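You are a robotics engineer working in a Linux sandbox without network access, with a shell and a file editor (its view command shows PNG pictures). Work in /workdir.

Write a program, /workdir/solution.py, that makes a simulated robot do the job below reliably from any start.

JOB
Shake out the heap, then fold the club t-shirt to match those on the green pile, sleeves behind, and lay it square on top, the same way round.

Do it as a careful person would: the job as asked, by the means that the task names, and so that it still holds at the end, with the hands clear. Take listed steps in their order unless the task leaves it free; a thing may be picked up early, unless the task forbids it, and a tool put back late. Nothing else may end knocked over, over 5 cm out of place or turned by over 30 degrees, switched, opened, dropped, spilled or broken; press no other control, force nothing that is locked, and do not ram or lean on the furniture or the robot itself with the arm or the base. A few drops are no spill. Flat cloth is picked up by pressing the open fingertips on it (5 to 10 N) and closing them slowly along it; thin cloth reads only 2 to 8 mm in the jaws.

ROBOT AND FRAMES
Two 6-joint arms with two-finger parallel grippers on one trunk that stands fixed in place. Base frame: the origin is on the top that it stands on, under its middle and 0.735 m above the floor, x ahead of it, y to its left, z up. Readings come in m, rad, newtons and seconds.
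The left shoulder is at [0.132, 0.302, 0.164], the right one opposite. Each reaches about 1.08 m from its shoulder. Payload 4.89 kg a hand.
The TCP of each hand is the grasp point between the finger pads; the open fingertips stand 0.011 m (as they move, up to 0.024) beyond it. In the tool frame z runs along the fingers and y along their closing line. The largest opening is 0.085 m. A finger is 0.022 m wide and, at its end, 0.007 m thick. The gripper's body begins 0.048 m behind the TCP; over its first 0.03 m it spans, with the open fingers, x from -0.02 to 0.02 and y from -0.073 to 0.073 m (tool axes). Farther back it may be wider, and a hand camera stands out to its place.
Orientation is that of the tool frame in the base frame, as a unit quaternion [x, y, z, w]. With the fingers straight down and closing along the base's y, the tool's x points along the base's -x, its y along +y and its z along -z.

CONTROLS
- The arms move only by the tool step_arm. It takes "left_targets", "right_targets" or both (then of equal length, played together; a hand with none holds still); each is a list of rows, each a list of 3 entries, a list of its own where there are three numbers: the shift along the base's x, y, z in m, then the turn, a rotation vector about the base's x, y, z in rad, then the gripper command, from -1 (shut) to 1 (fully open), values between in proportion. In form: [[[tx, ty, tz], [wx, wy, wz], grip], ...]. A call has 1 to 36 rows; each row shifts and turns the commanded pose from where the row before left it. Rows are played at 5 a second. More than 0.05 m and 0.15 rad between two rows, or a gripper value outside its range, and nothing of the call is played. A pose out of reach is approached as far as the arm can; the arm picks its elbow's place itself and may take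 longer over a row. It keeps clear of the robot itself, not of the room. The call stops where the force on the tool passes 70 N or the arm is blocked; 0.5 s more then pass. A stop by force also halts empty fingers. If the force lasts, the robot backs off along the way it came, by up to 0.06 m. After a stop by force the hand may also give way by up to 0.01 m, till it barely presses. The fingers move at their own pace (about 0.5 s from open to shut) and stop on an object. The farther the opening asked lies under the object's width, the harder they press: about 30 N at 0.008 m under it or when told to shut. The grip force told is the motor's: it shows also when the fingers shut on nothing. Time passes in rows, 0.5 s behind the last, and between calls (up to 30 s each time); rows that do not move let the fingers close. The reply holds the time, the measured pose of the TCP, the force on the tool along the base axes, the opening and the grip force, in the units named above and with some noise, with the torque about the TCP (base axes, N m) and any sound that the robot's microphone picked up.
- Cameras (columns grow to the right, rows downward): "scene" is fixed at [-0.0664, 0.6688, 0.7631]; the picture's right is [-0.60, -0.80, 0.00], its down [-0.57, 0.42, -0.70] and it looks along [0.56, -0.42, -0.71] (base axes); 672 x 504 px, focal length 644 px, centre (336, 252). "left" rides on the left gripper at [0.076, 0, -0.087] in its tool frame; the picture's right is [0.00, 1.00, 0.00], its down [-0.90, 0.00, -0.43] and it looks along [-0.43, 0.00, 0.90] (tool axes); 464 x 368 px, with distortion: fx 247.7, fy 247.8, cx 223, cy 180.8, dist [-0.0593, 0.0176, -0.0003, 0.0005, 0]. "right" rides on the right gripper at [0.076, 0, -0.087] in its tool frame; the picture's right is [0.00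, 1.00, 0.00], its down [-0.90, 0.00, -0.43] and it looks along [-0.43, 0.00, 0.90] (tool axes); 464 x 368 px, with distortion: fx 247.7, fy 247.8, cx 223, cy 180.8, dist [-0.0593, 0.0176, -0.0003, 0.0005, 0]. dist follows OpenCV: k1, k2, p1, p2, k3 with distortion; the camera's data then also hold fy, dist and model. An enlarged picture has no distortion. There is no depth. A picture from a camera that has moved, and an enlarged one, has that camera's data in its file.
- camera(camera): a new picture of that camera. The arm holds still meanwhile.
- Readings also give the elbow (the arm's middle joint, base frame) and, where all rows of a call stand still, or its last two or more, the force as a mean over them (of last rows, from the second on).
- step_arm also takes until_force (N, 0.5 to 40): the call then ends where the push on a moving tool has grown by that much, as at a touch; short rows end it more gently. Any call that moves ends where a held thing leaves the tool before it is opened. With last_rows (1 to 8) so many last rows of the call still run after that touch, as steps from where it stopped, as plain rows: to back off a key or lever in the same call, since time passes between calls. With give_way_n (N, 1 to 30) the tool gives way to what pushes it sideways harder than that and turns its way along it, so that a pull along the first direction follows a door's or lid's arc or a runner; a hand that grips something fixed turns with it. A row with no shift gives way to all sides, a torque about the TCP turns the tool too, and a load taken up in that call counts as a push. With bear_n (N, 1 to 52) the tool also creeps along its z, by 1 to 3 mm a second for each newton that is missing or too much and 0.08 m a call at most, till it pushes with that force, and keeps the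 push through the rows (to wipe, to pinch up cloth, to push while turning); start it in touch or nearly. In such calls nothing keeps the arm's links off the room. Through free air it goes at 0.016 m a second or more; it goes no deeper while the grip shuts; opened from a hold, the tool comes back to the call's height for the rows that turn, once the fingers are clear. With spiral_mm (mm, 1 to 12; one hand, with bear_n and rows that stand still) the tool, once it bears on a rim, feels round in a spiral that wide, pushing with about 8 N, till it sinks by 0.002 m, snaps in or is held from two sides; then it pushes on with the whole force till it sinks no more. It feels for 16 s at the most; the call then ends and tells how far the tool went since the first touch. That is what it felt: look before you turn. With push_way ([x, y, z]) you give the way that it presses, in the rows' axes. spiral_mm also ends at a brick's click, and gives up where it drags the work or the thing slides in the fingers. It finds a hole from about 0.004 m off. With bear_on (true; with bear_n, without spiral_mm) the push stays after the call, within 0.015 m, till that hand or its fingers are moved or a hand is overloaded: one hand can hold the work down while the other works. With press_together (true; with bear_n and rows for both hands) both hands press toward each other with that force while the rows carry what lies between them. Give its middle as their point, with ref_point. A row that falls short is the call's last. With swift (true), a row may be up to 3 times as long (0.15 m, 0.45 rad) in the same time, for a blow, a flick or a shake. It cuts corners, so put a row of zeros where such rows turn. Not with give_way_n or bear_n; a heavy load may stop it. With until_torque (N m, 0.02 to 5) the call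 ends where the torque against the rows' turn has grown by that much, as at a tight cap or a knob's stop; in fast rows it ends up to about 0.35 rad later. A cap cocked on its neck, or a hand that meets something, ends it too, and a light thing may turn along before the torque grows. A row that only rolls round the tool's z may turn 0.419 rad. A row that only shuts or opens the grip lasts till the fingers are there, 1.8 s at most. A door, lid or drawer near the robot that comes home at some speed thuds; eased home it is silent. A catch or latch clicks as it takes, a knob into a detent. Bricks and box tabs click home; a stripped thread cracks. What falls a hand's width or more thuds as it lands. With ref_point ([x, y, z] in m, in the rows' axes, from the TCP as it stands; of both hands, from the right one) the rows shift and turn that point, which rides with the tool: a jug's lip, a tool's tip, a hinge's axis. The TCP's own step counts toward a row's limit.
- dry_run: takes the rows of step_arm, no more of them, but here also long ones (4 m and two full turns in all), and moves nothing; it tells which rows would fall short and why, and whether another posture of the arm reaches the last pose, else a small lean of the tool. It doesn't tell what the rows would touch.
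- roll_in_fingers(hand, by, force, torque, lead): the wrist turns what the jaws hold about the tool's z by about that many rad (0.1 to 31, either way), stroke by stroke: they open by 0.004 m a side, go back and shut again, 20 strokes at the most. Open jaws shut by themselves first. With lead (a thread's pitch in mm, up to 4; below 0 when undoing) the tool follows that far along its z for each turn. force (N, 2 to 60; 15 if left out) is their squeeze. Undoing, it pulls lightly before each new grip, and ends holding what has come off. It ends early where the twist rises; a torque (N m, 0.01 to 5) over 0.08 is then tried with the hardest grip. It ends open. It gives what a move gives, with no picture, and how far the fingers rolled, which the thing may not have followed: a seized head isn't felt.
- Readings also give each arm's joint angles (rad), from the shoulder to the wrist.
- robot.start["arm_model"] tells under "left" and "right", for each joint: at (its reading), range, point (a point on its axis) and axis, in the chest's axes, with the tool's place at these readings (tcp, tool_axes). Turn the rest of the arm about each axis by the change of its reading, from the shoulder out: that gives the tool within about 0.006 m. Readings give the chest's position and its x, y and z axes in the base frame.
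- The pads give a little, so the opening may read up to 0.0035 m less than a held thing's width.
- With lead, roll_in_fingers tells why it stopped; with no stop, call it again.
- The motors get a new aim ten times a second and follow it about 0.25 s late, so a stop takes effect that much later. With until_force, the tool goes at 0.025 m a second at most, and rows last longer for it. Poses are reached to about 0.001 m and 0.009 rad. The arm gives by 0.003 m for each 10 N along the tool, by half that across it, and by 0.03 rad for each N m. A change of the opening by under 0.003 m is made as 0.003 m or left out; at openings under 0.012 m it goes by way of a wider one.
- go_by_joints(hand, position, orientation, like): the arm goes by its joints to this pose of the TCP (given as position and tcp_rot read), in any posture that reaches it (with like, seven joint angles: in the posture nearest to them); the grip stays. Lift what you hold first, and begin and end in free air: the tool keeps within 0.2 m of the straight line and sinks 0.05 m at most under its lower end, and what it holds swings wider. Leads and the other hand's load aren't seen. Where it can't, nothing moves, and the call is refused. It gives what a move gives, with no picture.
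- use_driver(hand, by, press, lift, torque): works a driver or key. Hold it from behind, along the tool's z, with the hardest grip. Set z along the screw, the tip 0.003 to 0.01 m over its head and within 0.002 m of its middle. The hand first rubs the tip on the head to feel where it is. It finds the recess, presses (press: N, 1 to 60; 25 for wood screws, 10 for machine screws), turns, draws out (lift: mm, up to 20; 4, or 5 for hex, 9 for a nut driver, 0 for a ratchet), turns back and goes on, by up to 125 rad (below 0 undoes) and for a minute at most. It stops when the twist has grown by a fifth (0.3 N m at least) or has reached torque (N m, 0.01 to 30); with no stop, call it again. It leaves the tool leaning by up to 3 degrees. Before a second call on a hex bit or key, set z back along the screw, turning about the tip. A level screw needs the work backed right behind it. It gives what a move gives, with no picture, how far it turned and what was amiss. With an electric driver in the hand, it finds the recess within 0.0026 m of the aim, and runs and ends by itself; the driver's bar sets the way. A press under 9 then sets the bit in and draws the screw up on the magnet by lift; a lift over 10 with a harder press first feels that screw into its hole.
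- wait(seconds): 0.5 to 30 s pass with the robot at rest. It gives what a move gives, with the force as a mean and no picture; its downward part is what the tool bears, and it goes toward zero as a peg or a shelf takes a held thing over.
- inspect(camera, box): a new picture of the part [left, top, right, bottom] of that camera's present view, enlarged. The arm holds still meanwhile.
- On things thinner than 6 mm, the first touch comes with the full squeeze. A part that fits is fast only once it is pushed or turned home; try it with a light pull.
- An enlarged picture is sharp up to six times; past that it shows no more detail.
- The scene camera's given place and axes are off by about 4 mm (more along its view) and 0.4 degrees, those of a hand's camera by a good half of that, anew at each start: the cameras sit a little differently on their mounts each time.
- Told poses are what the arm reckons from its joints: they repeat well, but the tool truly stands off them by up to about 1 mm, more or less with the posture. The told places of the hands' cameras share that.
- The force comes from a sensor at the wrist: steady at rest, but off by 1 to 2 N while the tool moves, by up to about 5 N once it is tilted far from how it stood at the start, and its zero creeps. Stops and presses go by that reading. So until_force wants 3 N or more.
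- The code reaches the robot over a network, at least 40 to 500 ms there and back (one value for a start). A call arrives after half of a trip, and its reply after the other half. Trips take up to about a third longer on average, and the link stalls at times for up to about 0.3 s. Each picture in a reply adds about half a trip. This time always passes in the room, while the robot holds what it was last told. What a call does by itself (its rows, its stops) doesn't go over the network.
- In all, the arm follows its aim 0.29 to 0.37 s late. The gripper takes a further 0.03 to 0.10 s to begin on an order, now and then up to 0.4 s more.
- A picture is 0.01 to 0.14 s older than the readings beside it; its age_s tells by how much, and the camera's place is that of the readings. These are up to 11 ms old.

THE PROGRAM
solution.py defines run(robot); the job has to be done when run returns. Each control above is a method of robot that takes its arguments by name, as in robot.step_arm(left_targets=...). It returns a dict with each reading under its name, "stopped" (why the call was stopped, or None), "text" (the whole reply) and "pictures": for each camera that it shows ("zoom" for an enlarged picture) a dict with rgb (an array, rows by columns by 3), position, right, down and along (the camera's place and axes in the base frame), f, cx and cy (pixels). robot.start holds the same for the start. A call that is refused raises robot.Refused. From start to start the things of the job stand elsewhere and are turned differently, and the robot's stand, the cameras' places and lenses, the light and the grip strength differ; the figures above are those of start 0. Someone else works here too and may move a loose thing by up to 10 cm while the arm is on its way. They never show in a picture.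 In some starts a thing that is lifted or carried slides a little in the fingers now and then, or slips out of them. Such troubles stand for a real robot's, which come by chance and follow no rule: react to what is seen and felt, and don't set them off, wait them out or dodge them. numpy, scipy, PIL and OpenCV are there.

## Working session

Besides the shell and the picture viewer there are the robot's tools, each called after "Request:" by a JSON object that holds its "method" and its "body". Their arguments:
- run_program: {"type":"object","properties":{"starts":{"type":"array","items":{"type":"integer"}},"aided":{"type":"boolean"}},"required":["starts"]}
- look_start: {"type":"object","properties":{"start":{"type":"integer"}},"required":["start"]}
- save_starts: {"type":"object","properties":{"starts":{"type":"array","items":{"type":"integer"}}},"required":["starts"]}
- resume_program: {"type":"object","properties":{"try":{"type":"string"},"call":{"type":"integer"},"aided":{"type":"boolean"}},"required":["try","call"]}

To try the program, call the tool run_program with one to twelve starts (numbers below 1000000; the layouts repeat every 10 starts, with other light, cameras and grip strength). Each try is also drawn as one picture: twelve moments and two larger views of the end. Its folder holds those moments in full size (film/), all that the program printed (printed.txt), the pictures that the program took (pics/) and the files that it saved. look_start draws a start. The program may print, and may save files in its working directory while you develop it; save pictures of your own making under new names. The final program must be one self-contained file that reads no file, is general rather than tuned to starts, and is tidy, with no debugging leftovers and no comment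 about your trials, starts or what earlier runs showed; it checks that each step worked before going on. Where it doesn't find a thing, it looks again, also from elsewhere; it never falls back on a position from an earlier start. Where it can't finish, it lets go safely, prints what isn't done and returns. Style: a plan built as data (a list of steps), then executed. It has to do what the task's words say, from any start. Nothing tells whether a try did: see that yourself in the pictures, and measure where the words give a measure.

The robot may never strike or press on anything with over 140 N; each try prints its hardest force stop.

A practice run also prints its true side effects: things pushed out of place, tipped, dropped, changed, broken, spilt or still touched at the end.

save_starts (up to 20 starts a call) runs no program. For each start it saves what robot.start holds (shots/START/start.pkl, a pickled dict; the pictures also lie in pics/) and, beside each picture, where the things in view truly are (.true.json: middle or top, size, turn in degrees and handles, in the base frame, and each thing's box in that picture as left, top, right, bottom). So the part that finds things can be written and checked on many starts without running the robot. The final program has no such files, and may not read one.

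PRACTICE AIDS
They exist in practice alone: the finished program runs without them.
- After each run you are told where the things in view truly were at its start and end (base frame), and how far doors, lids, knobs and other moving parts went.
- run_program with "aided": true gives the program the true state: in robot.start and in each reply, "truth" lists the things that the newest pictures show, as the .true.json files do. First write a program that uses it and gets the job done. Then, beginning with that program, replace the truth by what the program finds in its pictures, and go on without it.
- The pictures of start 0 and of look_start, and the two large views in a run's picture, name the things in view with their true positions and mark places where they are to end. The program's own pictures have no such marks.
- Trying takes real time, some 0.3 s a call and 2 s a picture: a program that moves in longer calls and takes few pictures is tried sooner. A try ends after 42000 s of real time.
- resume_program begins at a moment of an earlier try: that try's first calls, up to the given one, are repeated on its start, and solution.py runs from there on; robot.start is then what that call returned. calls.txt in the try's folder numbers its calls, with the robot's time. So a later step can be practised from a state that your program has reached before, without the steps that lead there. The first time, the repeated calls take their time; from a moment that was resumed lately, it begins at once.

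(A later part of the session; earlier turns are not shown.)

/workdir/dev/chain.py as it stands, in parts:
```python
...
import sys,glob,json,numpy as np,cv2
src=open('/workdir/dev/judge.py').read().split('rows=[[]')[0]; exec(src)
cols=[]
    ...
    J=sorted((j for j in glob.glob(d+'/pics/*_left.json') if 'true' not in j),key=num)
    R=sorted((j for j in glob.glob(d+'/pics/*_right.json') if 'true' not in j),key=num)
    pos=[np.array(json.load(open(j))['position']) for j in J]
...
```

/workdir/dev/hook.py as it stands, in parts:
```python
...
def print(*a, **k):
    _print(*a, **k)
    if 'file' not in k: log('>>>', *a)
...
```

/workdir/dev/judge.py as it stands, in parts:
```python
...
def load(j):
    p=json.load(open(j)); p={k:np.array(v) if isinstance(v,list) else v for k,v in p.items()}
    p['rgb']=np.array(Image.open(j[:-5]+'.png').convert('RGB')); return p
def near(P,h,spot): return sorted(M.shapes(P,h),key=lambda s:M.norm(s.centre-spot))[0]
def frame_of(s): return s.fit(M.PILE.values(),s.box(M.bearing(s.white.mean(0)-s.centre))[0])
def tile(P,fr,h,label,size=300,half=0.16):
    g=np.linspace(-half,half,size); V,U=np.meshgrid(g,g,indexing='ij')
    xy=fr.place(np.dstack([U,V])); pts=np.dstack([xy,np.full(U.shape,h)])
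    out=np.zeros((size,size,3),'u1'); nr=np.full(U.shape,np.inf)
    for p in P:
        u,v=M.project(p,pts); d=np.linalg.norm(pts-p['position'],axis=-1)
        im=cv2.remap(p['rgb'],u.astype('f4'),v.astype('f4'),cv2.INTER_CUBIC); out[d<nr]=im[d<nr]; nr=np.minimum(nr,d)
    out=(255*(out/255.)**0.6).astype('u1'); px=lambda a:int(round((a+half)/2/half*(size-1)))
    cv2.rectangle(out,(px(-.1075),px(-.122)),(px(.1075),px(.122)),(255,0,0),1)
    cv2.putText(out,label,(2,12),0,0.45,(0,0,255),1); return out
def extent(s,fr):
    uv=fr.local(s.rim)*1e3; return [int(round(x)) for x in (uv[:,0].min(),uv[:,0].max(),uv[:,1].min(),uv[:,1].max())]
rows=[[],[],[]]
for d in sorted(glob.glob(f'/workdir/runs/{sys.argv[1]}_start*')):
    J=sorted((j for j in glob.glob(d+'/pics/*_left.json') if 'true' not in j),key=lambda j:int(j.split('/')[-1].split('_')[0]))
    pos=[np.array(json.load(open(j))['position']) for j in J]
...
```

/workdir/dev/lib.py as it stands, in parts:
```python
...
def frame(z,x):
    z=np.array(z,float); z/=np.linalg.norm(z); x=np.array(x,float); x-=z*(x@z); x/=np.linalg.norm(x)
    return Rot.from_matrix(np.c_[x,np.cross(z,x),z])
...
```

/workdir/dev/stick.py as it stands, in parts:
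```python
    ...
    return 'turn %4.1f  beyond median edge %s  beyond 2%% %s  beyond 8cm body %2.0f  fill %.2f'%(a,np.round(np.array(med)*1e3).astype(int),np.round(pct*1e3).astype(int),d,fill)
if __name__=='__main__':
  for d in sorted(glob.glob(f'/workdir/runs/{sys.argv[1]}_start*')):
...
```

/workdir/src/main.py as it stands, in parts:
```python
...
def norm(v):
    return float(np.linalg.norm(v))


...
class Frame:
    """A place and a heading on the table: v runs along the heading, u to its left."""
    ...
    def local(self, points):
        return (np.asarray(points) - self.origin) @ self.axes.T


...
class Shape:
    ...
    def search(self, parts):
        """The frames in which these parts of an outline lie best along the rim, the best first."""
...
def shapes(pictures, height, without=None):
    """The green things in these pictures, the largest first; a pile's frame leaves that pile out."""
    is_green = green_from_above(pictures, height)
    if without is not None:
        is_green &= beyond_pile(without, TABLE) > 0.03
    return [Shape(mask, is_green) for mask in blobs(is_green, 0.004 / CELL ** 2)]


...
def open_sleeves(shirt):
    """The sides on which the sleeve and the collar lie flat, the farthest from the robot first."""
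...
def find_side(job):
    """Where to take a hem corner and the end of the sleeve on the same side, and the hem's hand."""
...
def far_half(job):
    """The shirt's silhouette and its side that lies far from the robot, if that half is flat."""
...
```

View /workdir/m.png

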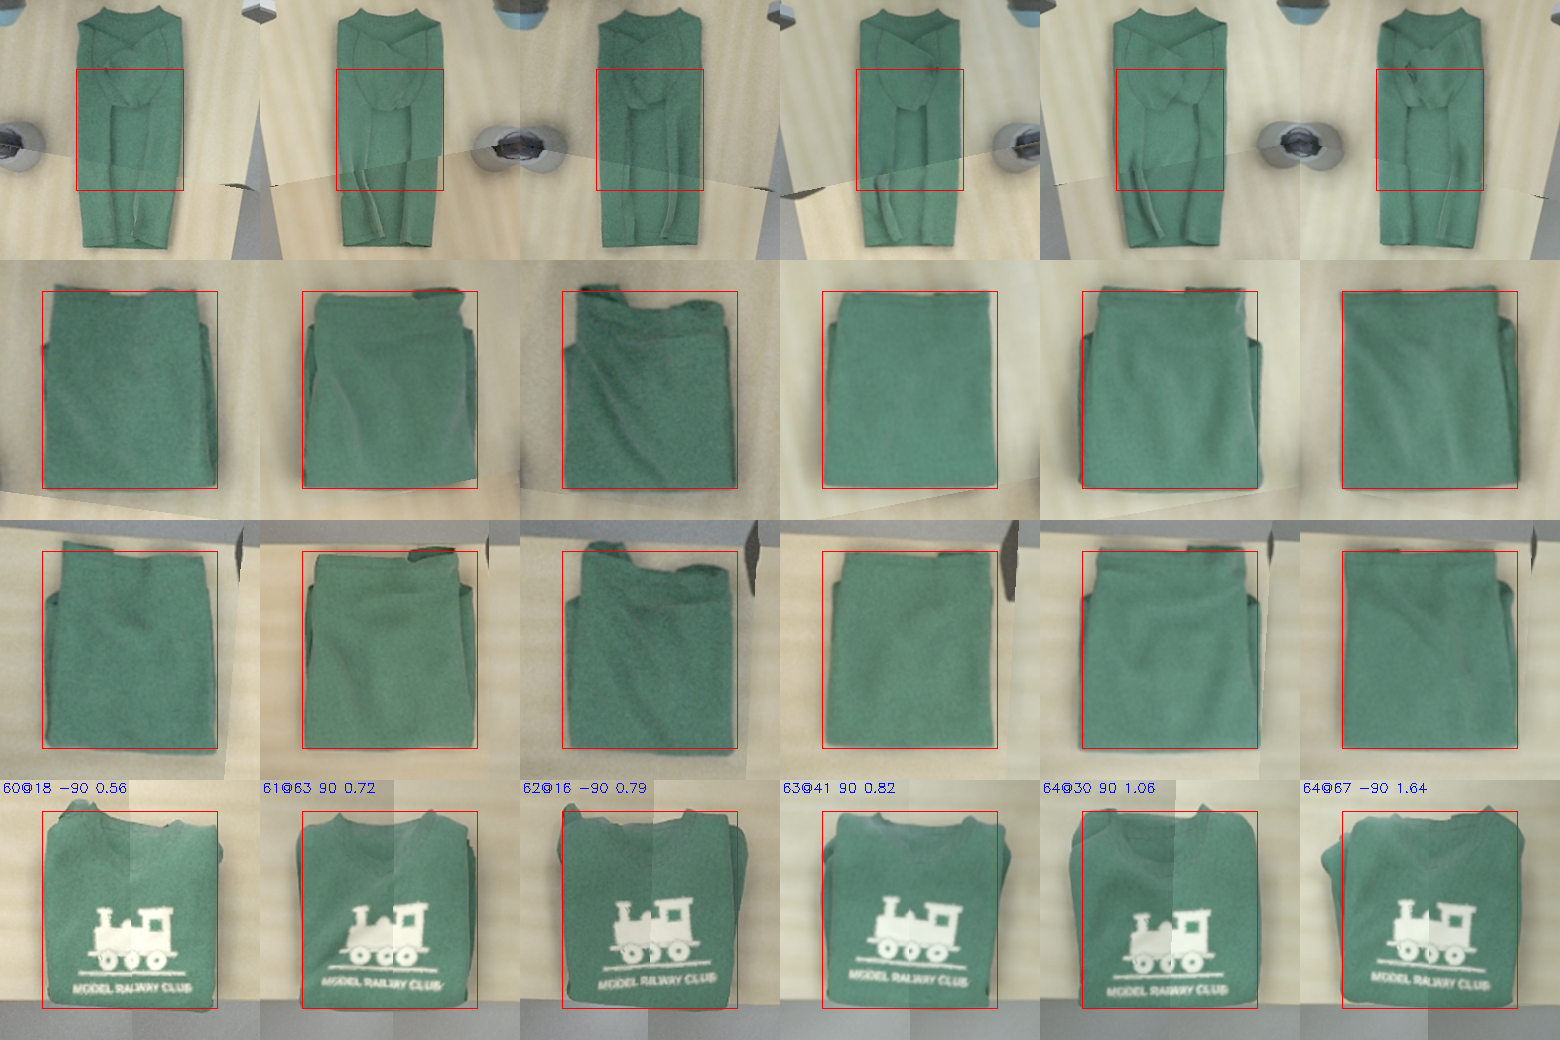

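View /workdir/m1.png

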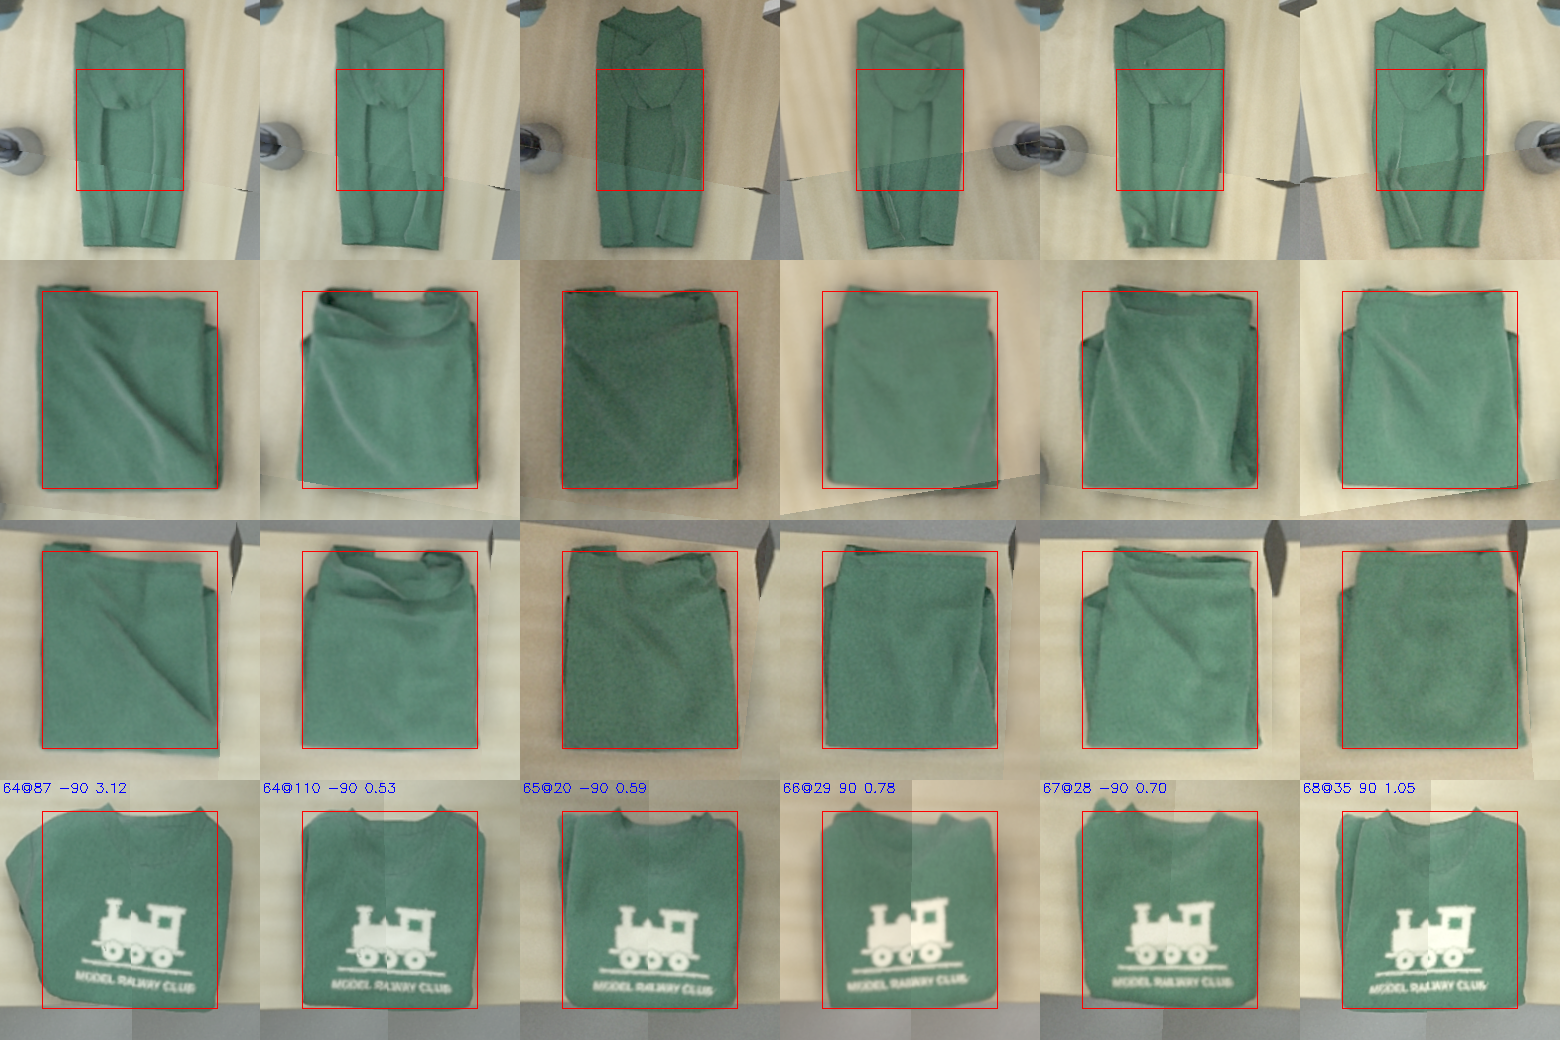

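View /workdir/m2.png

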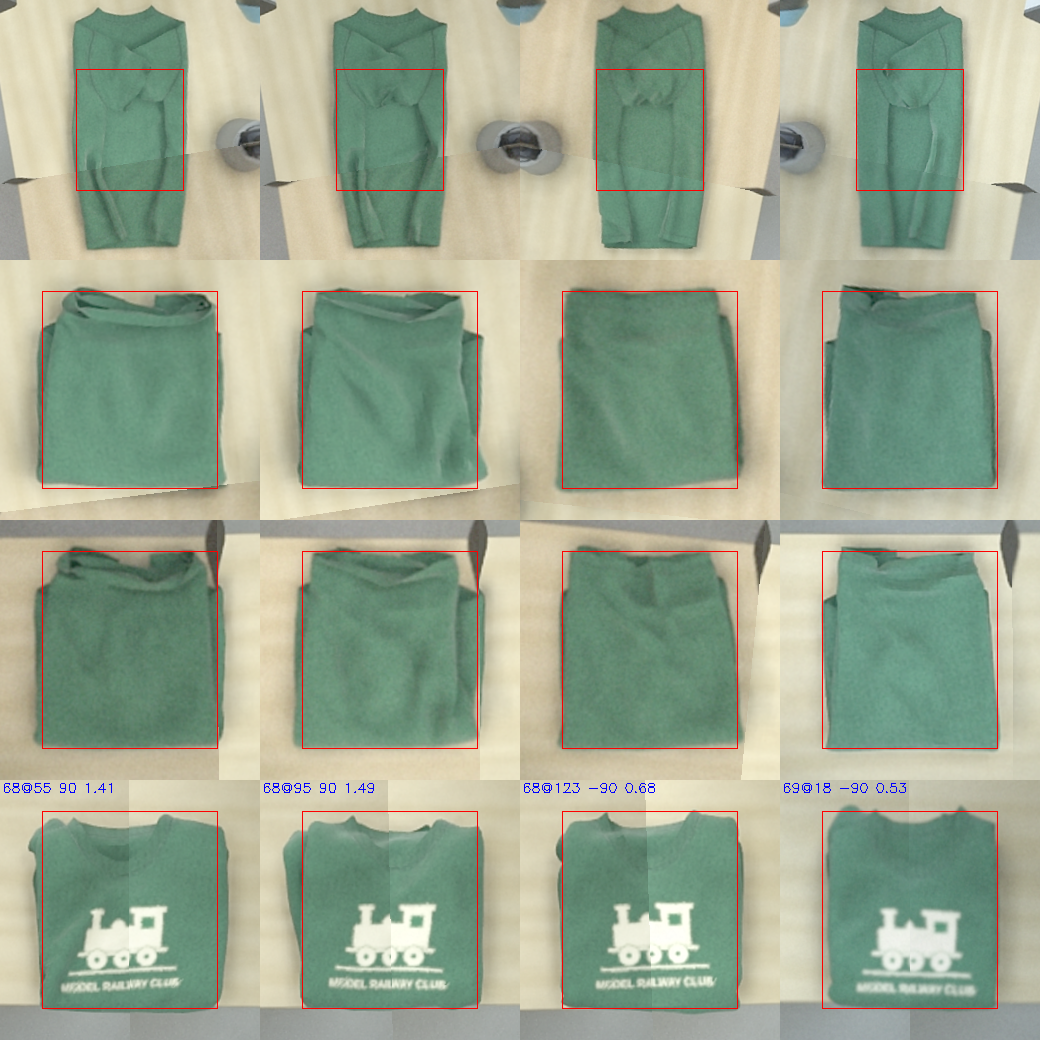

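```bash
cd /workdir && cat > dev/flaps.py <<'EOF'
# flaps.py RUN -> for every lay: where the two fold lines lie along the strip
import sys,glob,json,numpy as np,cv2
src=open('/workdir/dev/judge.py').read().split('rows=[[]')[0]; exec(src)
from multiprocessing import Pool
def one(d):
    out=[]
    n=d.split('start')[1]; num=lambda j:int(j.split('/')[-1].split('_')[0])
    J=sorted((j for j in glob.glob(d+'/pics/*_left.json') if 'true' not in j),key=num)
    R=sorted((j for j in glob.glob(d+'/pics/*_right.json') if 'true' not in j),key=num)
    pos=[np.array(json.load(open(j))['position']) for j in J]
    low=[i for i,p in enumerate(pos) if i and abs(p[2]-0.42)<0.01]
    ov=[i for i,p in enumerate(pos) if np.linalg.norm(p-[0.4,0.17,0.5])<0.02]
    pair=lambda i:[load(J[i]),load(min((r for r in R if num(r)>=num(J[i])),key=num))]
    for k in [i for i in low if pos[i][1]<0.08 and i+1 in low and abs(pos[i+1][1]-pos[i][1]-0.2)<0.01]:
        b=max(i for i in low if i<k); fr=frame_of(near([load(J[b])],0.025,[0.35,0.15]))
        s=near([load(J[k]),load(J[k+1])],0.05,fr.origin); e=extent(s,fr)
        o=[i for i in ov if i<k]
        s1=M.shapes(pair(o[-5]),0.003)[0]; M.see_shirt=lambda job,h=0:s1
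        _,far=M.far_half(None); s2=M.shapes(pair(o[-4]),0.008)[0]
        L=[0.03,0.12,0.22,0.32,0.42]
        def edges(sh,sg):
            u,v=far.frame.local(sh.points).T
            return ' '.join('%3.0f'%(1e3*np.max(sg*u[abs(v-l)<0.02],initial=0)) for l in L)
        out.append(f'{n}@{k:<3} side {far.side:2} | first {edges(s1,-far.side)} | open {edges(s1,far.side)} | strip first {edges(s2,-far.side)} second {edges(s2,far.side)} | laid {e[0]} {e[1]} w {e[1]-e[0]}')
    return out
if __name__=='__main__':
    with Pool(4) as p:
        for o in p.map(one,sorted(glob.glob(f'/workdir/runs/{sys.argv[1]}_start*'))): print('\n'.join(o))
EOF
python3 dev/flaps.py 037; nproc
```

```text
60@18  side  1 | first  83  95  99 104 106 | open 177 179 183 263 234 | strip first  81  92  95  98  98 second  94 106 112 114 110 | laid -107 111 w 218
61@63  side -1 | first  86  92 103 104 104 | open 181 182 181 270 219 | strip first  84  89 100 101  99 second  94  99 108 109 111 | laid -114 106 w 220
62@16  side  1 | first  94  96  97  96  89 | open 181 182 181 281 216 | strip first  97  95  92  90  82 second  95 101 108 115 121 | laid -112 118 w 230
63@41  side -1 | first  88  93  99 100  98 | open 179 182 182 263 219 | strip first  84  90  95  95  93 second  97 103 108 105 107 | laid -108 122 w 230
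64@30  side -1 | first  96 107 114 115 119 | open 178 180 184 262 223 | strip first  92 102 107 108 111 second  96 107 120 115 115 | laid -124 111 w 235
64@67  side  1 | first  96 100 108 110 109 | open 178 183 182 262 222 | strip first  93  97 103 103 102 second  99 108 111 110 103 | laid -132 114 w 246
64@87  side  1 | first  96 102 112 112 110 | open 180 182 180 267 228 | strip first  95  99 106 104 102 second  99 110 115 117 120 | laid -150 124 w 274
64@110 side  1 | first  90  99 111 114 117 | open 180 182 181 260 224 | strip first  89  95 103 104 106 second 109 116 110 110 111 | laid -108 117 w 225
65@20  side  1 | first  95 100 105 106 106 | open 178 182 182 262 225 | strip first  91  96  98  98  96 second 103 111 115 113 110 | laid -112 114 w 226
66@29  side -1 | first  87  97 103 106 109 | open 177 180 183 259 223 | strip first  84  94 100 103 105 second  97 101 107 106 105 | laid -107 107 w 214
67@28  side  1 | first  80  93 101 109 112 | open 177 182 185 261 226 | strip first  79  89  95 101 106 second  93 106 112 115 114 | laid -115 114 w 229
68@35  side -1 | first  93 107 111 114 115 | open 178 179 183 259 225 | strip first  91 104 108 109 109 second  93 107 121 114 112 | laid -114 120 w 234
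68@55  side -1 | first  95 108 117 120 120 | open 180 179 182 263 225 | strip first  92 105 109 114 116 second 100 109 118 112 109 | laid -122 120 w 242
68@95  side -1 | first  89  99 106 110 114 | open 177 180 183 262 226 | strip first  85  95 101 104 105 second 100 110 124 119 119 | laid -130 114 w 244
68@123 side  1 | first  97 107 115 111 108 | open 176 183 183 261 231 | strip first  93 103 107 104 101 second 102 112 115 115 114 | laid -114 114 w 228
69@18  side  1 | first  86  94 101 106 108 | open 177 180 183 261 235 | strip first  83  91  95  97  98 second  93 105 114 114 110 | laid -101 108 w 209
2
```

```bash
cd /workdir && cat > dev/views.py <<'EOF'
# views.py RUN START FROM TO -> the distinct overviews of one try from above, with the sides that would be taken; m.png
import sys,glob,json,numpy as np,cv2,types
src=open('/workdir/dev/judge.py').read().split('rows=[[]')[0]; exec(src)
d=f'/workdir/runs/{sys.argv[1]}_start{sys.argv[2]}'; num=lambda j:int(j.split('/')[-1].split('_')[0])
J=sorted((j for j in glob.glob(d+'/pics/*_left.json') if 'true' not in j),key=num)
R=sorted((j for j in glob.glob(d+'/pics/*_right.json') if 'true' not in j),key=num)
pos=[np.array(json.load(open(j))['position']) for j in J]
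ov=[i for i,p in enumerate(pos) if np.linalg.norm(p-[0.4,0.17,0.5])<0.02 and int(sys.argv[3])<=i<=int(sys.argv[4])]
T=[];last=None; F=M.Frame((0.2,0),0); H=0.36; S=300
for i in ov:
    P=[load(J[i]),load(min((r for r in R if num(r)>=num(J[i])),key=num))]
    s=M.shapes(P,0.003,M.Frame((0.05,0.66),0))[0]
    if last is not None and (last^s.mask).sum()<0.02*s.mask.sum(): continue
    last=s.mask; M.see_shirt=lambda job,h=0:s
    t=tile(P,F,0.003,f'{i} a={s.area:.3f}',size=S,half=H)
    px=lambda p:tuple(int(x) for x in (F.local(p)+H)/2/H*S)
    try:
        hem,sl,_=M.find_side(types.SimpleNamespace(doubled=True)); cv2.circle(t,px(hem),5,(255,0,0),2); cv2.circle(t,px(sl),5,(0,0,255),2)
    except M.Setback: pass
    for f in M.open_sleeves(s): cv2.circle(t,px(f.sleeve),3,(255,255,0),-1)
    T.append(t)
while len(T)%5: T.append(T[0]*0)
cv2.imwrite('/workdir/'+(sys.argv[5] if len(sys.argv)>5 else 'm.png'),np.vstack([np.hstack(T[i:i+5]) for i in range(0,len(T),5)])[...,::-1])
EOF
python3 dev/views.py 037 61 0 57 m.png & python3 dev/views.py 037 64 32 62 m1.png; wait
```

```text
(no output)
```

View /workdir/m.png

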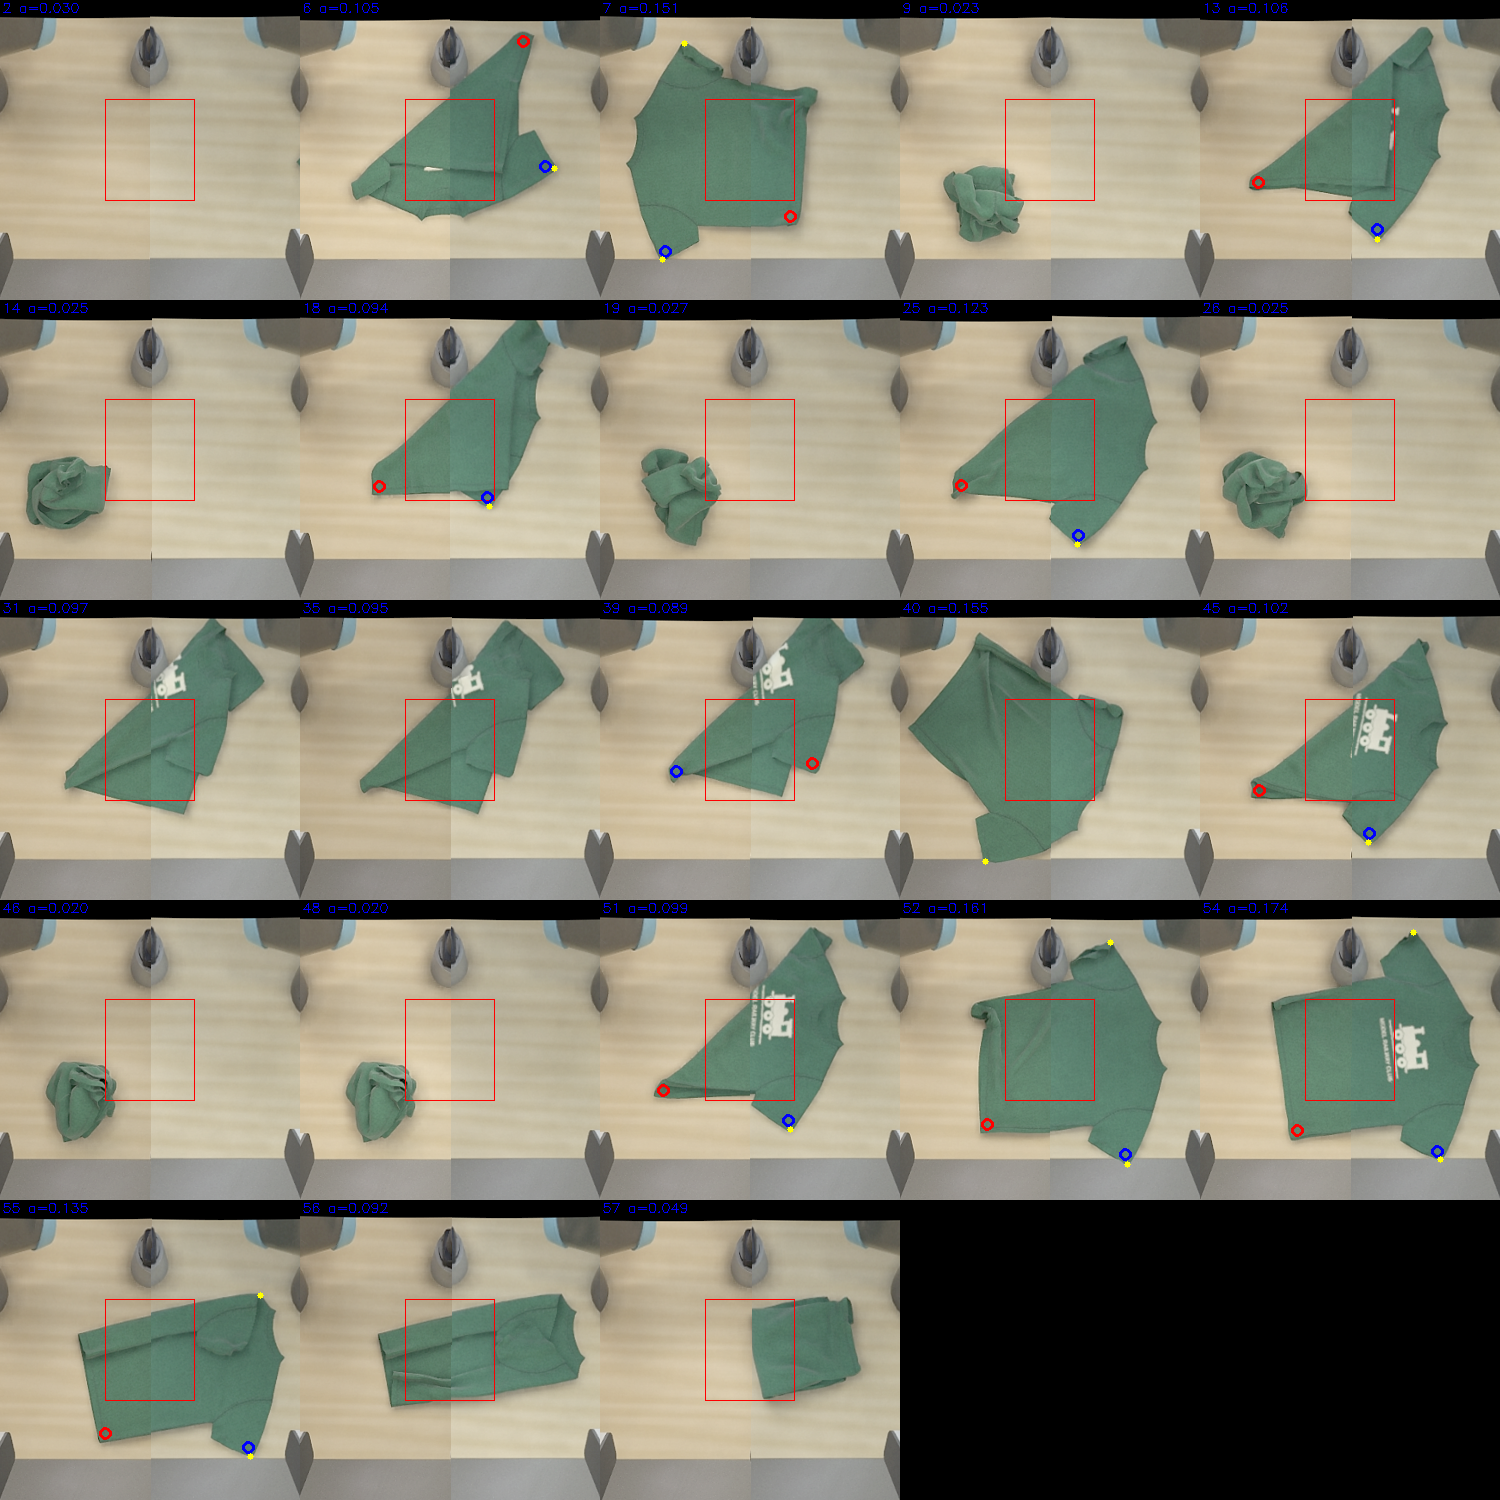

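View /workdir/m1.png

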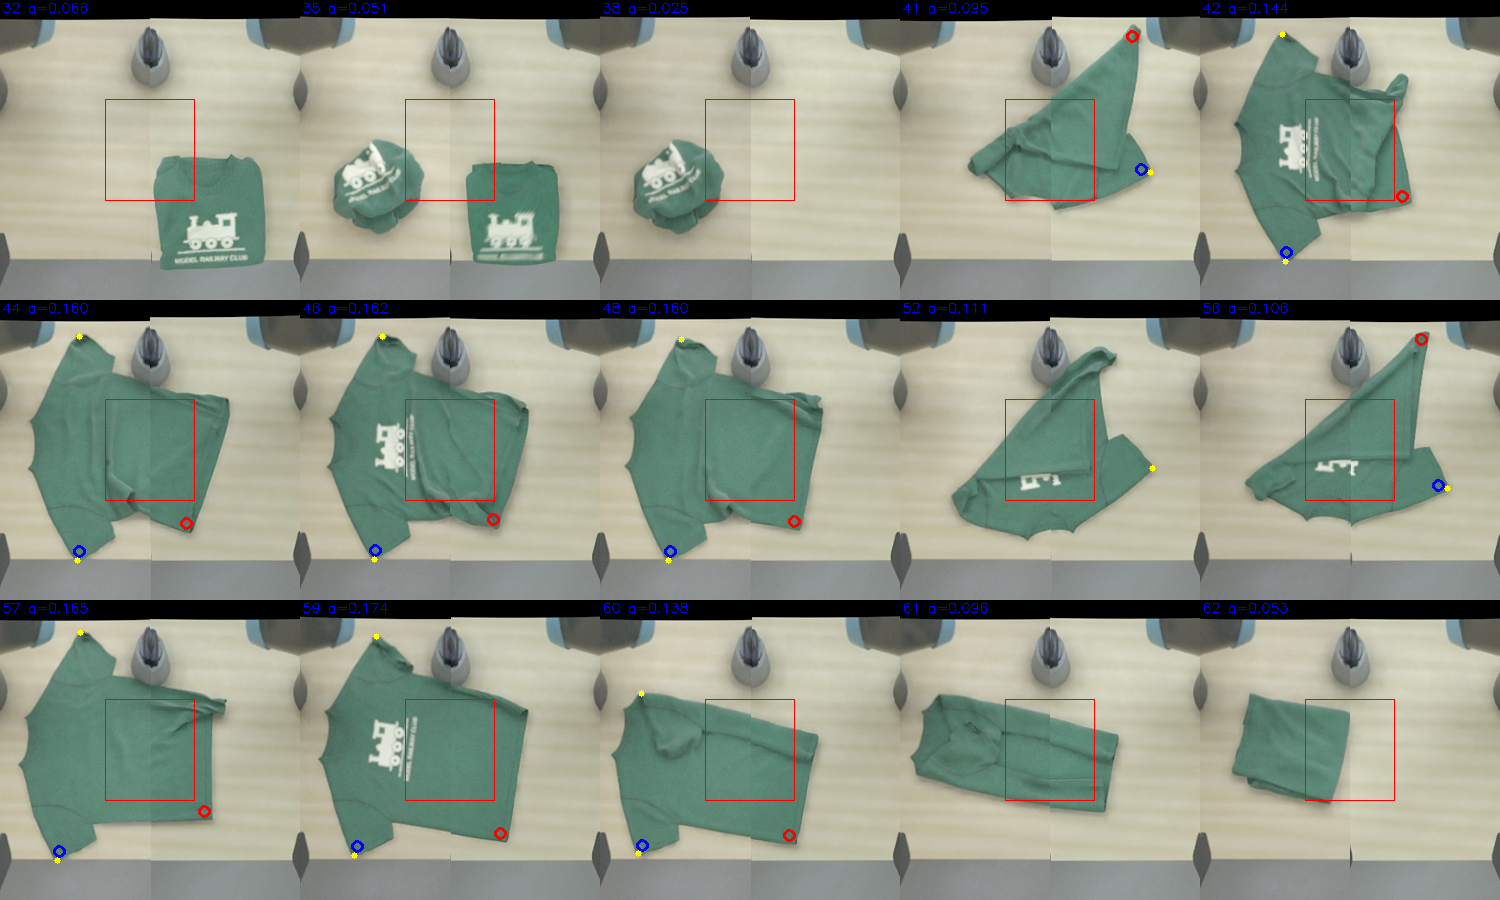

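```bash
cd /workdir && head -c 1500 runs/037_start61/calls.txt; echo; grep -n "until_force" runs/037_start61/calls.txt | cut -c1-260 | head -40; ls runs/026_start38 runs/025_start33 | head -30; cat dev/hook.py | head -90
```

```text
1 1.1 s wait
2 3.9 s step_arm
3 4.0 s camera
4 8.2 s step_arm
5 8.3 s camera
6 8.4 s camera
7 10.5 s step_arm
8 10.6 s camera
9 10.7 s camera
10 13.7 s step_arm
11 18.1 s step_arm
12 25.0 s step_arm
13 25.0 s camera
14 26.6 s step_arm
15 26.6 s camera
16 30.7 s step_arm
17 37.1 s step_arm
18 37.2 s camera
19 38.9 s step_arm
20 39.0 s camera
21 42.0 s step_arm
22 46.3 s step_arm
23 49.1 s step_arm
24 50.0 s step_arm
25 52.3 s step_arm
26 60.2 s step_arm
27 62.3 s step_arm
28 67.8 s step_arm
29 67.9 s camera
30 68.0 s camera
31 76.0 s step_arm
32 79.9 s step_arm
33 84.7 s step_arm
34 87.2 s step_arm
35 88.1 s step_arm
36 91.4 s step_arm
37 97.9 s step_arm
38 100.1 s step_arm
39 104.2 s step_arm
40 104.3 s camera
41 104.5 s camera
42 106.0 s camera
43 106.1 s camera
44 111.7 s step_arm
45 120.5 s step_arm
46 124.0 s step_arm
47 126.0 s step_arm
48 127.8 s step_arm
49 129.0 s step_arm
50 137.7 s step_arm
51 139.2 s step_arm
52 141.2 s step_arm
53 144.0 s step_arm
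54 144.1 s camera
55 144.2 s camera
56 145.7 s camera
57 145.9 s camera
58 148.1 s step_arm
59 150.9 s step_arm
60 156.2 s step_arm
61 162.7 s step_arm
62 162.8 s camera
63 164.2 s step_arm
64 164.3 s camera
65 171.3 s step_arm
66 177.7 s step_arm
67 177.8 s camera
68 179.6 s step_arm
69 179.7 s camera
70 186.9 s step_arm
71 191.2 s step_arm
72 193.6 s step_arm
73 194.5 s step_arm
74 196.9 s step_arm
75 204.7 s step_arm
76 207.0 s step_arm
77 211.7 s step_arm
78 211.8 s camera
79 211.9 s camera
80 218.7 s step_arm
81 223
runs/025_start33:
calls.txt
film.png
log.txt
pile_003.pkl
pile_076.pkl
pile_082.pkl
pile_088.pkl
pile_102.pkl
pile_110.pkl
pile_124.pkl
pile_130.pkl
pile_379.pkl
pile_385.pkl
pile_399.pkl
pile_401.pkl
pile_407.pkl
pile_413.pkl
pile_419.pkl
pile_421.pkl
pile_422.pkl
printed.txt
solution.py
top_009.pkl
top_030.pkl
top_041.pkl
top_052.pkl
top_059.pkl
top_068.pkl
top_074.pkl


# ==== DEV HOOK ====
import pickle as _pickle, time as _time, traceback as _tb
_LOG = []
def log(*a):
    if not _LOG: _LOG.append(open('log.txt', 'a'))
    print(*a, file=_LOG[0], flush=True)
def r3(a): return str(np.round(np.asarray(a, float), 3).tolist()).replace(', ', ',').replace('0.', '.')
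class _Spy:
    def __init__(s, robot): s.raw, s.n, s.t0, s.truth, s.Refused, s.start, s.pics = robot, 0, _time.time(), None, robot.Refused, robot.start, []
    def __getattr__(s, k):
        def g(**kw):
            r = getattr(s.raw, k)(**kw); s.n += 1; s.truth = r.get('truth') or s.truth
            if k == 'camera': s.pics.append(r['pictures'][kw['camera']])
            if k == 'step_arm':
                hs = [h for h in HANDS if h + '_targets' in kw]
                log(f"[c{s.n} {_time.time()-s.t0:.0f}s {r['time_s']}] {len(kw[hs[0]+'_targets'])}r", *[o for o in kw if 'targets' not in o], 'STOP ' + r['stopped'][11:75] if r['stopped'] else '',
                    *[f"{h[0]}:{r3(r[h+'_position'])}{np.round(read_pose(h, r, 0)[3:6]).astype(int).tolist()} F{r3(r[h+'_contact_force'])} o{r[h+'_opening']}".replace(', ', ',') for h in hs])
            return r
        return g
    def tell(s, tag):
        for t in s.truth or []:
            if 'club' in t['name']: log('    T', tag, *[r3(t[k]) for k in ('own_corners', 'neck', 'lies_open', 'top_z') if t.get(k) is not None])
        P = [(r3(t['centre']), t['yaw']) for t in s.truth or [] if 'folded' in t['name']]
        if P and ('pile' in tag or 'around' in tag or 'stacked' in tag): log('    P', tag, *P)
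_SPY = []
def _show(v):
    if isinstance(v, Frame): return f'F({r3(v.origin)},{v.angle:.1f})'
    if isinstance(v, Shape): return f'S({r3(v.centre)},{v.area:.3f},w{len(v.white)*.04:.0f})'
    if isinstance(v, (tuple, list)): return '(' + ' '.join(map(_show, v)) + ')'
    if isinstance(v, (np.ndarray, float)): return r3(v)
    return str(v)
def _traced(f, save=False):
    def g(*a, **k):
        n0 = len(_SPY[0].pics)
        try: v = f(*a, **k)
        except (Setback, Mishap) as e:
            log('  !!', f.__name__, type(e).__name__, e); raise
        if save:
            _pickle.dump((_SPY[0].pics[n0:], _SPY[0].truth), open(f'{save}_{_SPY[0].n:03d}.pkl', 'wb'))
        log('  =', f.__name__, f'c{_SPY[0].n}', '' if v is None else _show(v), _show(a[0].pile) if f.__name__ == 'find_pile' else ''); _SPY[0].tell(f.__name__)
        return v
    g.__name__ = f.__name__
    return g
see_shirt, see_around = _traced(see_shirt, 'top'), _traced(see_around, 'pile')
take_lowest, draw_taut, pinch, open_sleeves, find_pile, stand_back, shake_and_lay, fold_over = map(_traced, (take_lowest, draw_taut, pinch, open_sleeves, find_pile, stand_back, shake_and_lay, fold_over))
_box = Shape.box
def _b(self, angle):
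    v = _box(self, angle); log('    box', _show(v), f'fill {self.area/v[1]/v[2]:.2f}'); return v
Shape.box = _b
for _L in (START_OVER, PLAN, GIVE_UP):
    _L[:] = [s._replace(find=_traced(s.find), do=s.do and _traced(s.do)) for s in _L]
_print = print
def print(*a, **k):
    _print(*a, **k)
    if 'file' not in k: log('>>>', *a)
_run = run
def run(robot):
    global PLAN
    _SPY.append(_Spy(robot))
    try:
        if globals().get('DEV'): DEV(_SPY[0])
        else: _run(_SPY[0])
    except Exception: _print(_tb.format_exc()); log(_tb.format_exc())
    _print('real', round(_time.time() - _SPY[0].t0), 'calls', _SPY[0].n)
LAYOUTS = [(.057,.632),(.007,.645),(.014,.645),(.061,.662),(.056,.651),(.015,.676),(.11,.658),(.012,.671),(.016,.643),(.077,.65)]
def _variant(robot):
    return int(abs(robot.start['pictures']['left']['cx']) * 1000)
def _layout(robot):
    P = [t['centre'] for t in robot.start.get('truth') or [] if 'folded' in t['name']]
    return None if not P else int(np.argmin([norm(np.array(l) - max(P, key=lambda c: c[2])[:2]) for l in LAYOUTS]))
def _snap(names):
    """Pictures after chosen moves of a step: {function name: {move count: cameras}}"""
    import sys
    move, count = Arms.move, {}
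    def m(self, *a, **k):
        move(self, *a, **k)
        f = sys._getframe(1).f_code.co_name; count[f] = count.get(f, 0) + 1
        for c in names.get(f, {}).get(count[f], ()):
            self.robot.camera(camera=c); log('    snap', f, c); _SPY[0].tell('snap')
    Arms.move = m
```

```bash
cd /workdir && for d in runs/02[3456]_start*; do [ -f $d/log.txt ] && grep -B2 "= draw_taut" $d/log.txt | python3 -c "
import sys,re
L=[l for l in sys.stdin if not l.startswith('--')]
for i,l in enumerate(L):
    if '= draw_taut' in l:
        w=float(l.split()[3])
        if w<0.46:
            F=lambda s:[round(eval(x)[1],1) for x in re.findall(r'F(\[[^\]]*\])',s)]
            y=[eval(x)[1] for x in re.findall(r'[lr]:(\[[^\]]*\])',L[i-2])]
            t=[float(re.search(r's ([\d.]+)\]',s).group(1)) for s in L[i-2:i]]
            print('$d'[5:],'from %.3f to %.3f in %.1fs'%(y[0]-y[1],w,t[1]-t[0]),'Fy before',F(L[i-2]),'after',F(L[i-1]),'STOP' in L[i-1])
"; done | sort -k5 -n | awk '{print}' | (head -30; echo ...; tail -12); grep -h -m1 "until_force STOP" runs/026_start38/log.txt
```

```text
025_start34 from 0.280 to 0.343 in 2.5s Fy before [-0.7, 0.3] after [-1.5, 1.7] True
025_start33 from 0.315 to 0.349 in 1.7s Fy before [-0.4, 0.7] after [-2.3, 2.5] True
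023_start24 from 0.306 to 0.358 in 2.2s Fy before [-0.1, -0.4] after [-1.0, 1.8] True
026_start38 from 0.297 to 0.360 in 2.2s Fy before [0.2, 0.1] after [-1.7, 2.0] True
024_start30 from 0.306 to 0.364 in 2.3s Fy before [-0.3, 0.4] after [-2.5, 2.2] True
025_start35 from 0.299 to 0.364 in 2.5s Fy before [0.6, 0.0] after [-2.6, 2.8] True
025_start35 from 0.316 to 0.367 in 2.3s Fy before [1.1, 0.5] after [-1.9, 3.0] True
025_start33 from 0.324 to 0.369 in 1.9s Fy before [0.4, 0.0] after [-1.0, 2.3] True
025_start37 from 0.291 to 0.371 in 2.8s Fy before [-0.4, 0.5] after [-2.9, 2.8] True
025_start32 from 0.304 to 0.375 in 2.6s Fy before [-0.9, -0.4] after [-3.2, 1.5] True
025_start37 from 0.300 to 0.375 in 2.9s Fy before [-1.5, 0.6] after [-4.3, 2.8] True
026_start39 from 0.265 to 0.375 in 3.4s Fy before [0.1, 0.3] after [-2.4, 2.4] True
025_start33 from 0.321 to 0.376 in 2.1s Fy before [-0.2, -0.1] after [-2.4, 2.7] True
026_start40 from 0.272 to 0.376 in 3.1s Fy before [0.9, 0.4] after [-1.5, 1.7] True
024_start28 from 0.310 to 0.378 in 2.4s Fy before [0.4, 0.0] after [-1.8, 2.3] True
024_start31 from 0.316 to 0.378 in 2.6s Fy before [0.4, 0.0] after [-2.2, 1.8] True
024_start28 from 0.324 to 0.380 in 2.2s Fy before [0.3, 0.2] after [-1.8, 1.7] True
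025_start35 from 0.319 to 0.380 in 2.4s Fy before [-0.1, 0.2] after [-2.1, 2.6] True
023_start24 from 0.316 to 0.381 in 2.5s Fy before [0.5, 0.3] after [-2.7, 2.0] True
025_start33 from 0.324 to 0.381 in 2.2s Fy before [0.5, 0.5] after [-2.1, 2.7] True
025_start33 from 0.317 to 0.382 in 2.3s Fy before [0.1, 0.4] after [-2.6, 2.3] True
025_start35 from 0.323 to 0.383 in 2.5s Fy before [-0.1, 0.3] after [-2.0, 3.0] True
025_start36 from 0.321 to 0.385 in 2.4s Fy before [0.7, 0.1] after [-1.7, 2.4] True
026_start38 from 0.309 to 0.385 in 2.5s Fy before [0.2, 0.3] after [-2.2, 2.3] True
023_start20 from 0.335 to 0.386 in 2.1s Fy before [-0.7, -1.0] after [-1.2, 1.1] True
026_start41 from 0.323 to 0.387 in 2.5s Fy before [-0.8, -0.4] after [-2.9, 2.1] True
026_start41 from 0.327 to 0.387 in 2.4s Fy before [-0.3, -0.3] after [-3.4, 2.1] True
023_start22 from 0.335 to 0.388 in 2.4s Fy before [-0.4, 0.6] after [-1.3, 2.6] True
026_start41 from 0.319 to 0.388 in 2.5s Fy before [-0.2, -0.3] after [-2.6, 1.3] True
026_start41 from 0.322 to 0.388 in 2.4s Fy before [-1.0, 0.1] after [-4.3, 2.9] True
...
2 to 0.422 in 2.4s Fy before [-0.8, -0.4] after [-1.2, 0.1] False
[c23 646s 51.9] 9r until_force STOP row 9 (right hand): the force on the tool changed by as much as  l:[.33,.298,.579][-90,0,10] F[-.2,-1.6,-.3] o0.0025 r:[.33,-.298,.58][90,0,-10] F[-.3,1.8,-.2] o0.0025
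```

```bash
cd /workdir && cat > /tmp/narrow.py <<'EOF'
import glob,re,numpy as np
rows=[]
for f in sorted(glob.glob('runs/02[3456]_start*/log.txt')):
    L=open(f).read().split('\n')
    for i,l in enumerate(L):
        if '= draw_taut' in l and float(l.split()[3])<0.46:
            w=float(l.split()[3])
            js=[j for j in range(i) if '= find_side' in L[j]]
            if not js or i-js[-1]>14: continue
            j=js[-1]; g=np.array([eval(x) for x in re.findall(r'\[[^\]]*\]',L[j])])
            if ' T ' not in L[j+1]: continue
            C=np.array(eval(L[j+1].split()[2]))[:,:2]
            D=np.linalg.norm(g[:,None]-C[None],axis=2)
            o=[x for x in L[j-4:j] if '= open_sleeves' in x]
            nxt=[x for x in L[i:i+45] if '>>>' in x or '= find_face_up' in x][:1]
            rows.append((w,f[5:16],'tmpl' if o and 'F(' in o[-1] else 'tri ',[np.round(d*100).astype(int).tolist() for d in D],nxt[0][-45:] if nxt else ''))
for r in sorted(rows)[:26]: print('%.3f'%r[0],*r[1:])
print(len(rows),np.percentile([r[0] for r in rows],[10,50,90]))
EOF
python3 /tmp/narrow.py
```

```text
0.343 025_start34 tmpl [[26, 3, 30, 54], [12, 29, 3, 51]] : the hands did not have a side of the shirt.
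0.349 025_start33 tri  [[3, 33, 31, 30], [34, 1, 2, 53]] : the hands did not have a side of the shirt.
0.358 023_start24 tmpl [[2, 32, 49, 32], [30, 53, 51, 2]] : the hands did not have a side of the shirt.
0.360 026_start38 tmpl [[3, 32, 55, 31], [31, 9, 46, 2]] : the hands did not have a side of the shirt.
0.364 024_start30 tmpl [[27, 3, 32, 50], [13, 31, 2, 50]] : the hands did not have a side of the shirt.
0.364 025_start35 tmpl [[3, 29, 55, 32], [29, 13, 52, 2]] : the hands did not have a side of the shirt.
0.367 025_start35 tmpl [[3, 31, 57, 34], [32, 8, 48, 3]] : the hands did not have a side of the shirt.
0.369 025_start33 tmpl [[3, 31, 50, 34], [31, 53, 48, 2]] : the hands did not have a side of the shirt.
0.371 025_start37 tmpl [[3, 30, 55, 31], [30, 12, 50, 2]] : the hands did not have a side of the shirt.
0.375 025_start32 tmpl [[3, 29, 55, 32], [31, 14, 50, 3]] one side in yet: the shirt does not lie flat.
0.375 025_start37 tmpl [[3, 32, 56, 32], [30, 9, 48, 3]] one side in yet: the shirt does not lie flat.
0.375 026_start39 tmpl [[3, 28, 55, 27], [27, 12, 50, 2]] yet: the shirt does not lie open and face up.
0.376 025_start33 tmpl [[3, 32, 49, 34], [31, 53, 49, 2]] one side in yet: the shirt does not lie flat.
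0.376 026_start40 tmpl [[3, 31, 56, 29], [27, 12, 49, 3]] yet: the shirt does not lie open and face up.
0.378 024_start28 tmpl [[2, 32, 55, 33], [31, 11, 46, 2]] one side in yet: the shirt does not lie flat.
0.378 024_start31 tmpl [[3, 31, 56, 34], [31, 11, 47, 3]] one side in yet: the shirt does not lie flat.
0.380 024_start28 tmpl [[1, 29, 54, 34], [32, 49, 52, 2]] yet: the shirt does not lie open and face up.
0.380 025_start35 tmpl [[3, 32, 56, 34], [33, 9, 48, 3]] yet: the shirt does not lie open and face up.
0.381 023_start24 tmpl [[31, 3, 33, 52], [14, 33, 2, 43]] one side in yet: the shirt does not lie flat.
0.381 025_start33 tmpl [[28, 2, 34, 51], [47, 31, 2, 48]] one side in yet: the shirt does not lie flat.
0.382 025_start33 tmpl [[32, 3, 33, 52], [11, 33, 2, 49]] one side in yet: the shirt does not lie flat.
0.383 025_start35 tmpl [[2, 33, 56, 34], [33, 12, 51, 3]] yet: the shirt does not lie open and face up.
0.385 025_start36 tmpl [[31, 2, 33, 55], [12, 33, 2, 49]] one side in yet: the shirt does not lie flat.
0.385 026_start38 tmpl [[33, 2, 32, 55], [3, 33, 2, 42]] .24,.194],-97.2) 1 [.401,.166] [.474,-.198]) 
0.386 023_start20 tmpl [[25, 2, 35, 51], [49, 34, 2, 51]] 244,.194],-97.4) 1 [.414,.159] [.467,-.206]) 
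0.387 026_start41 tmpl [[2, 28, 54, 34], [31, 48, 51, 2]] one side in yet: the shirt does not lie flat.
97 [0.375 0.404 0.419]
```

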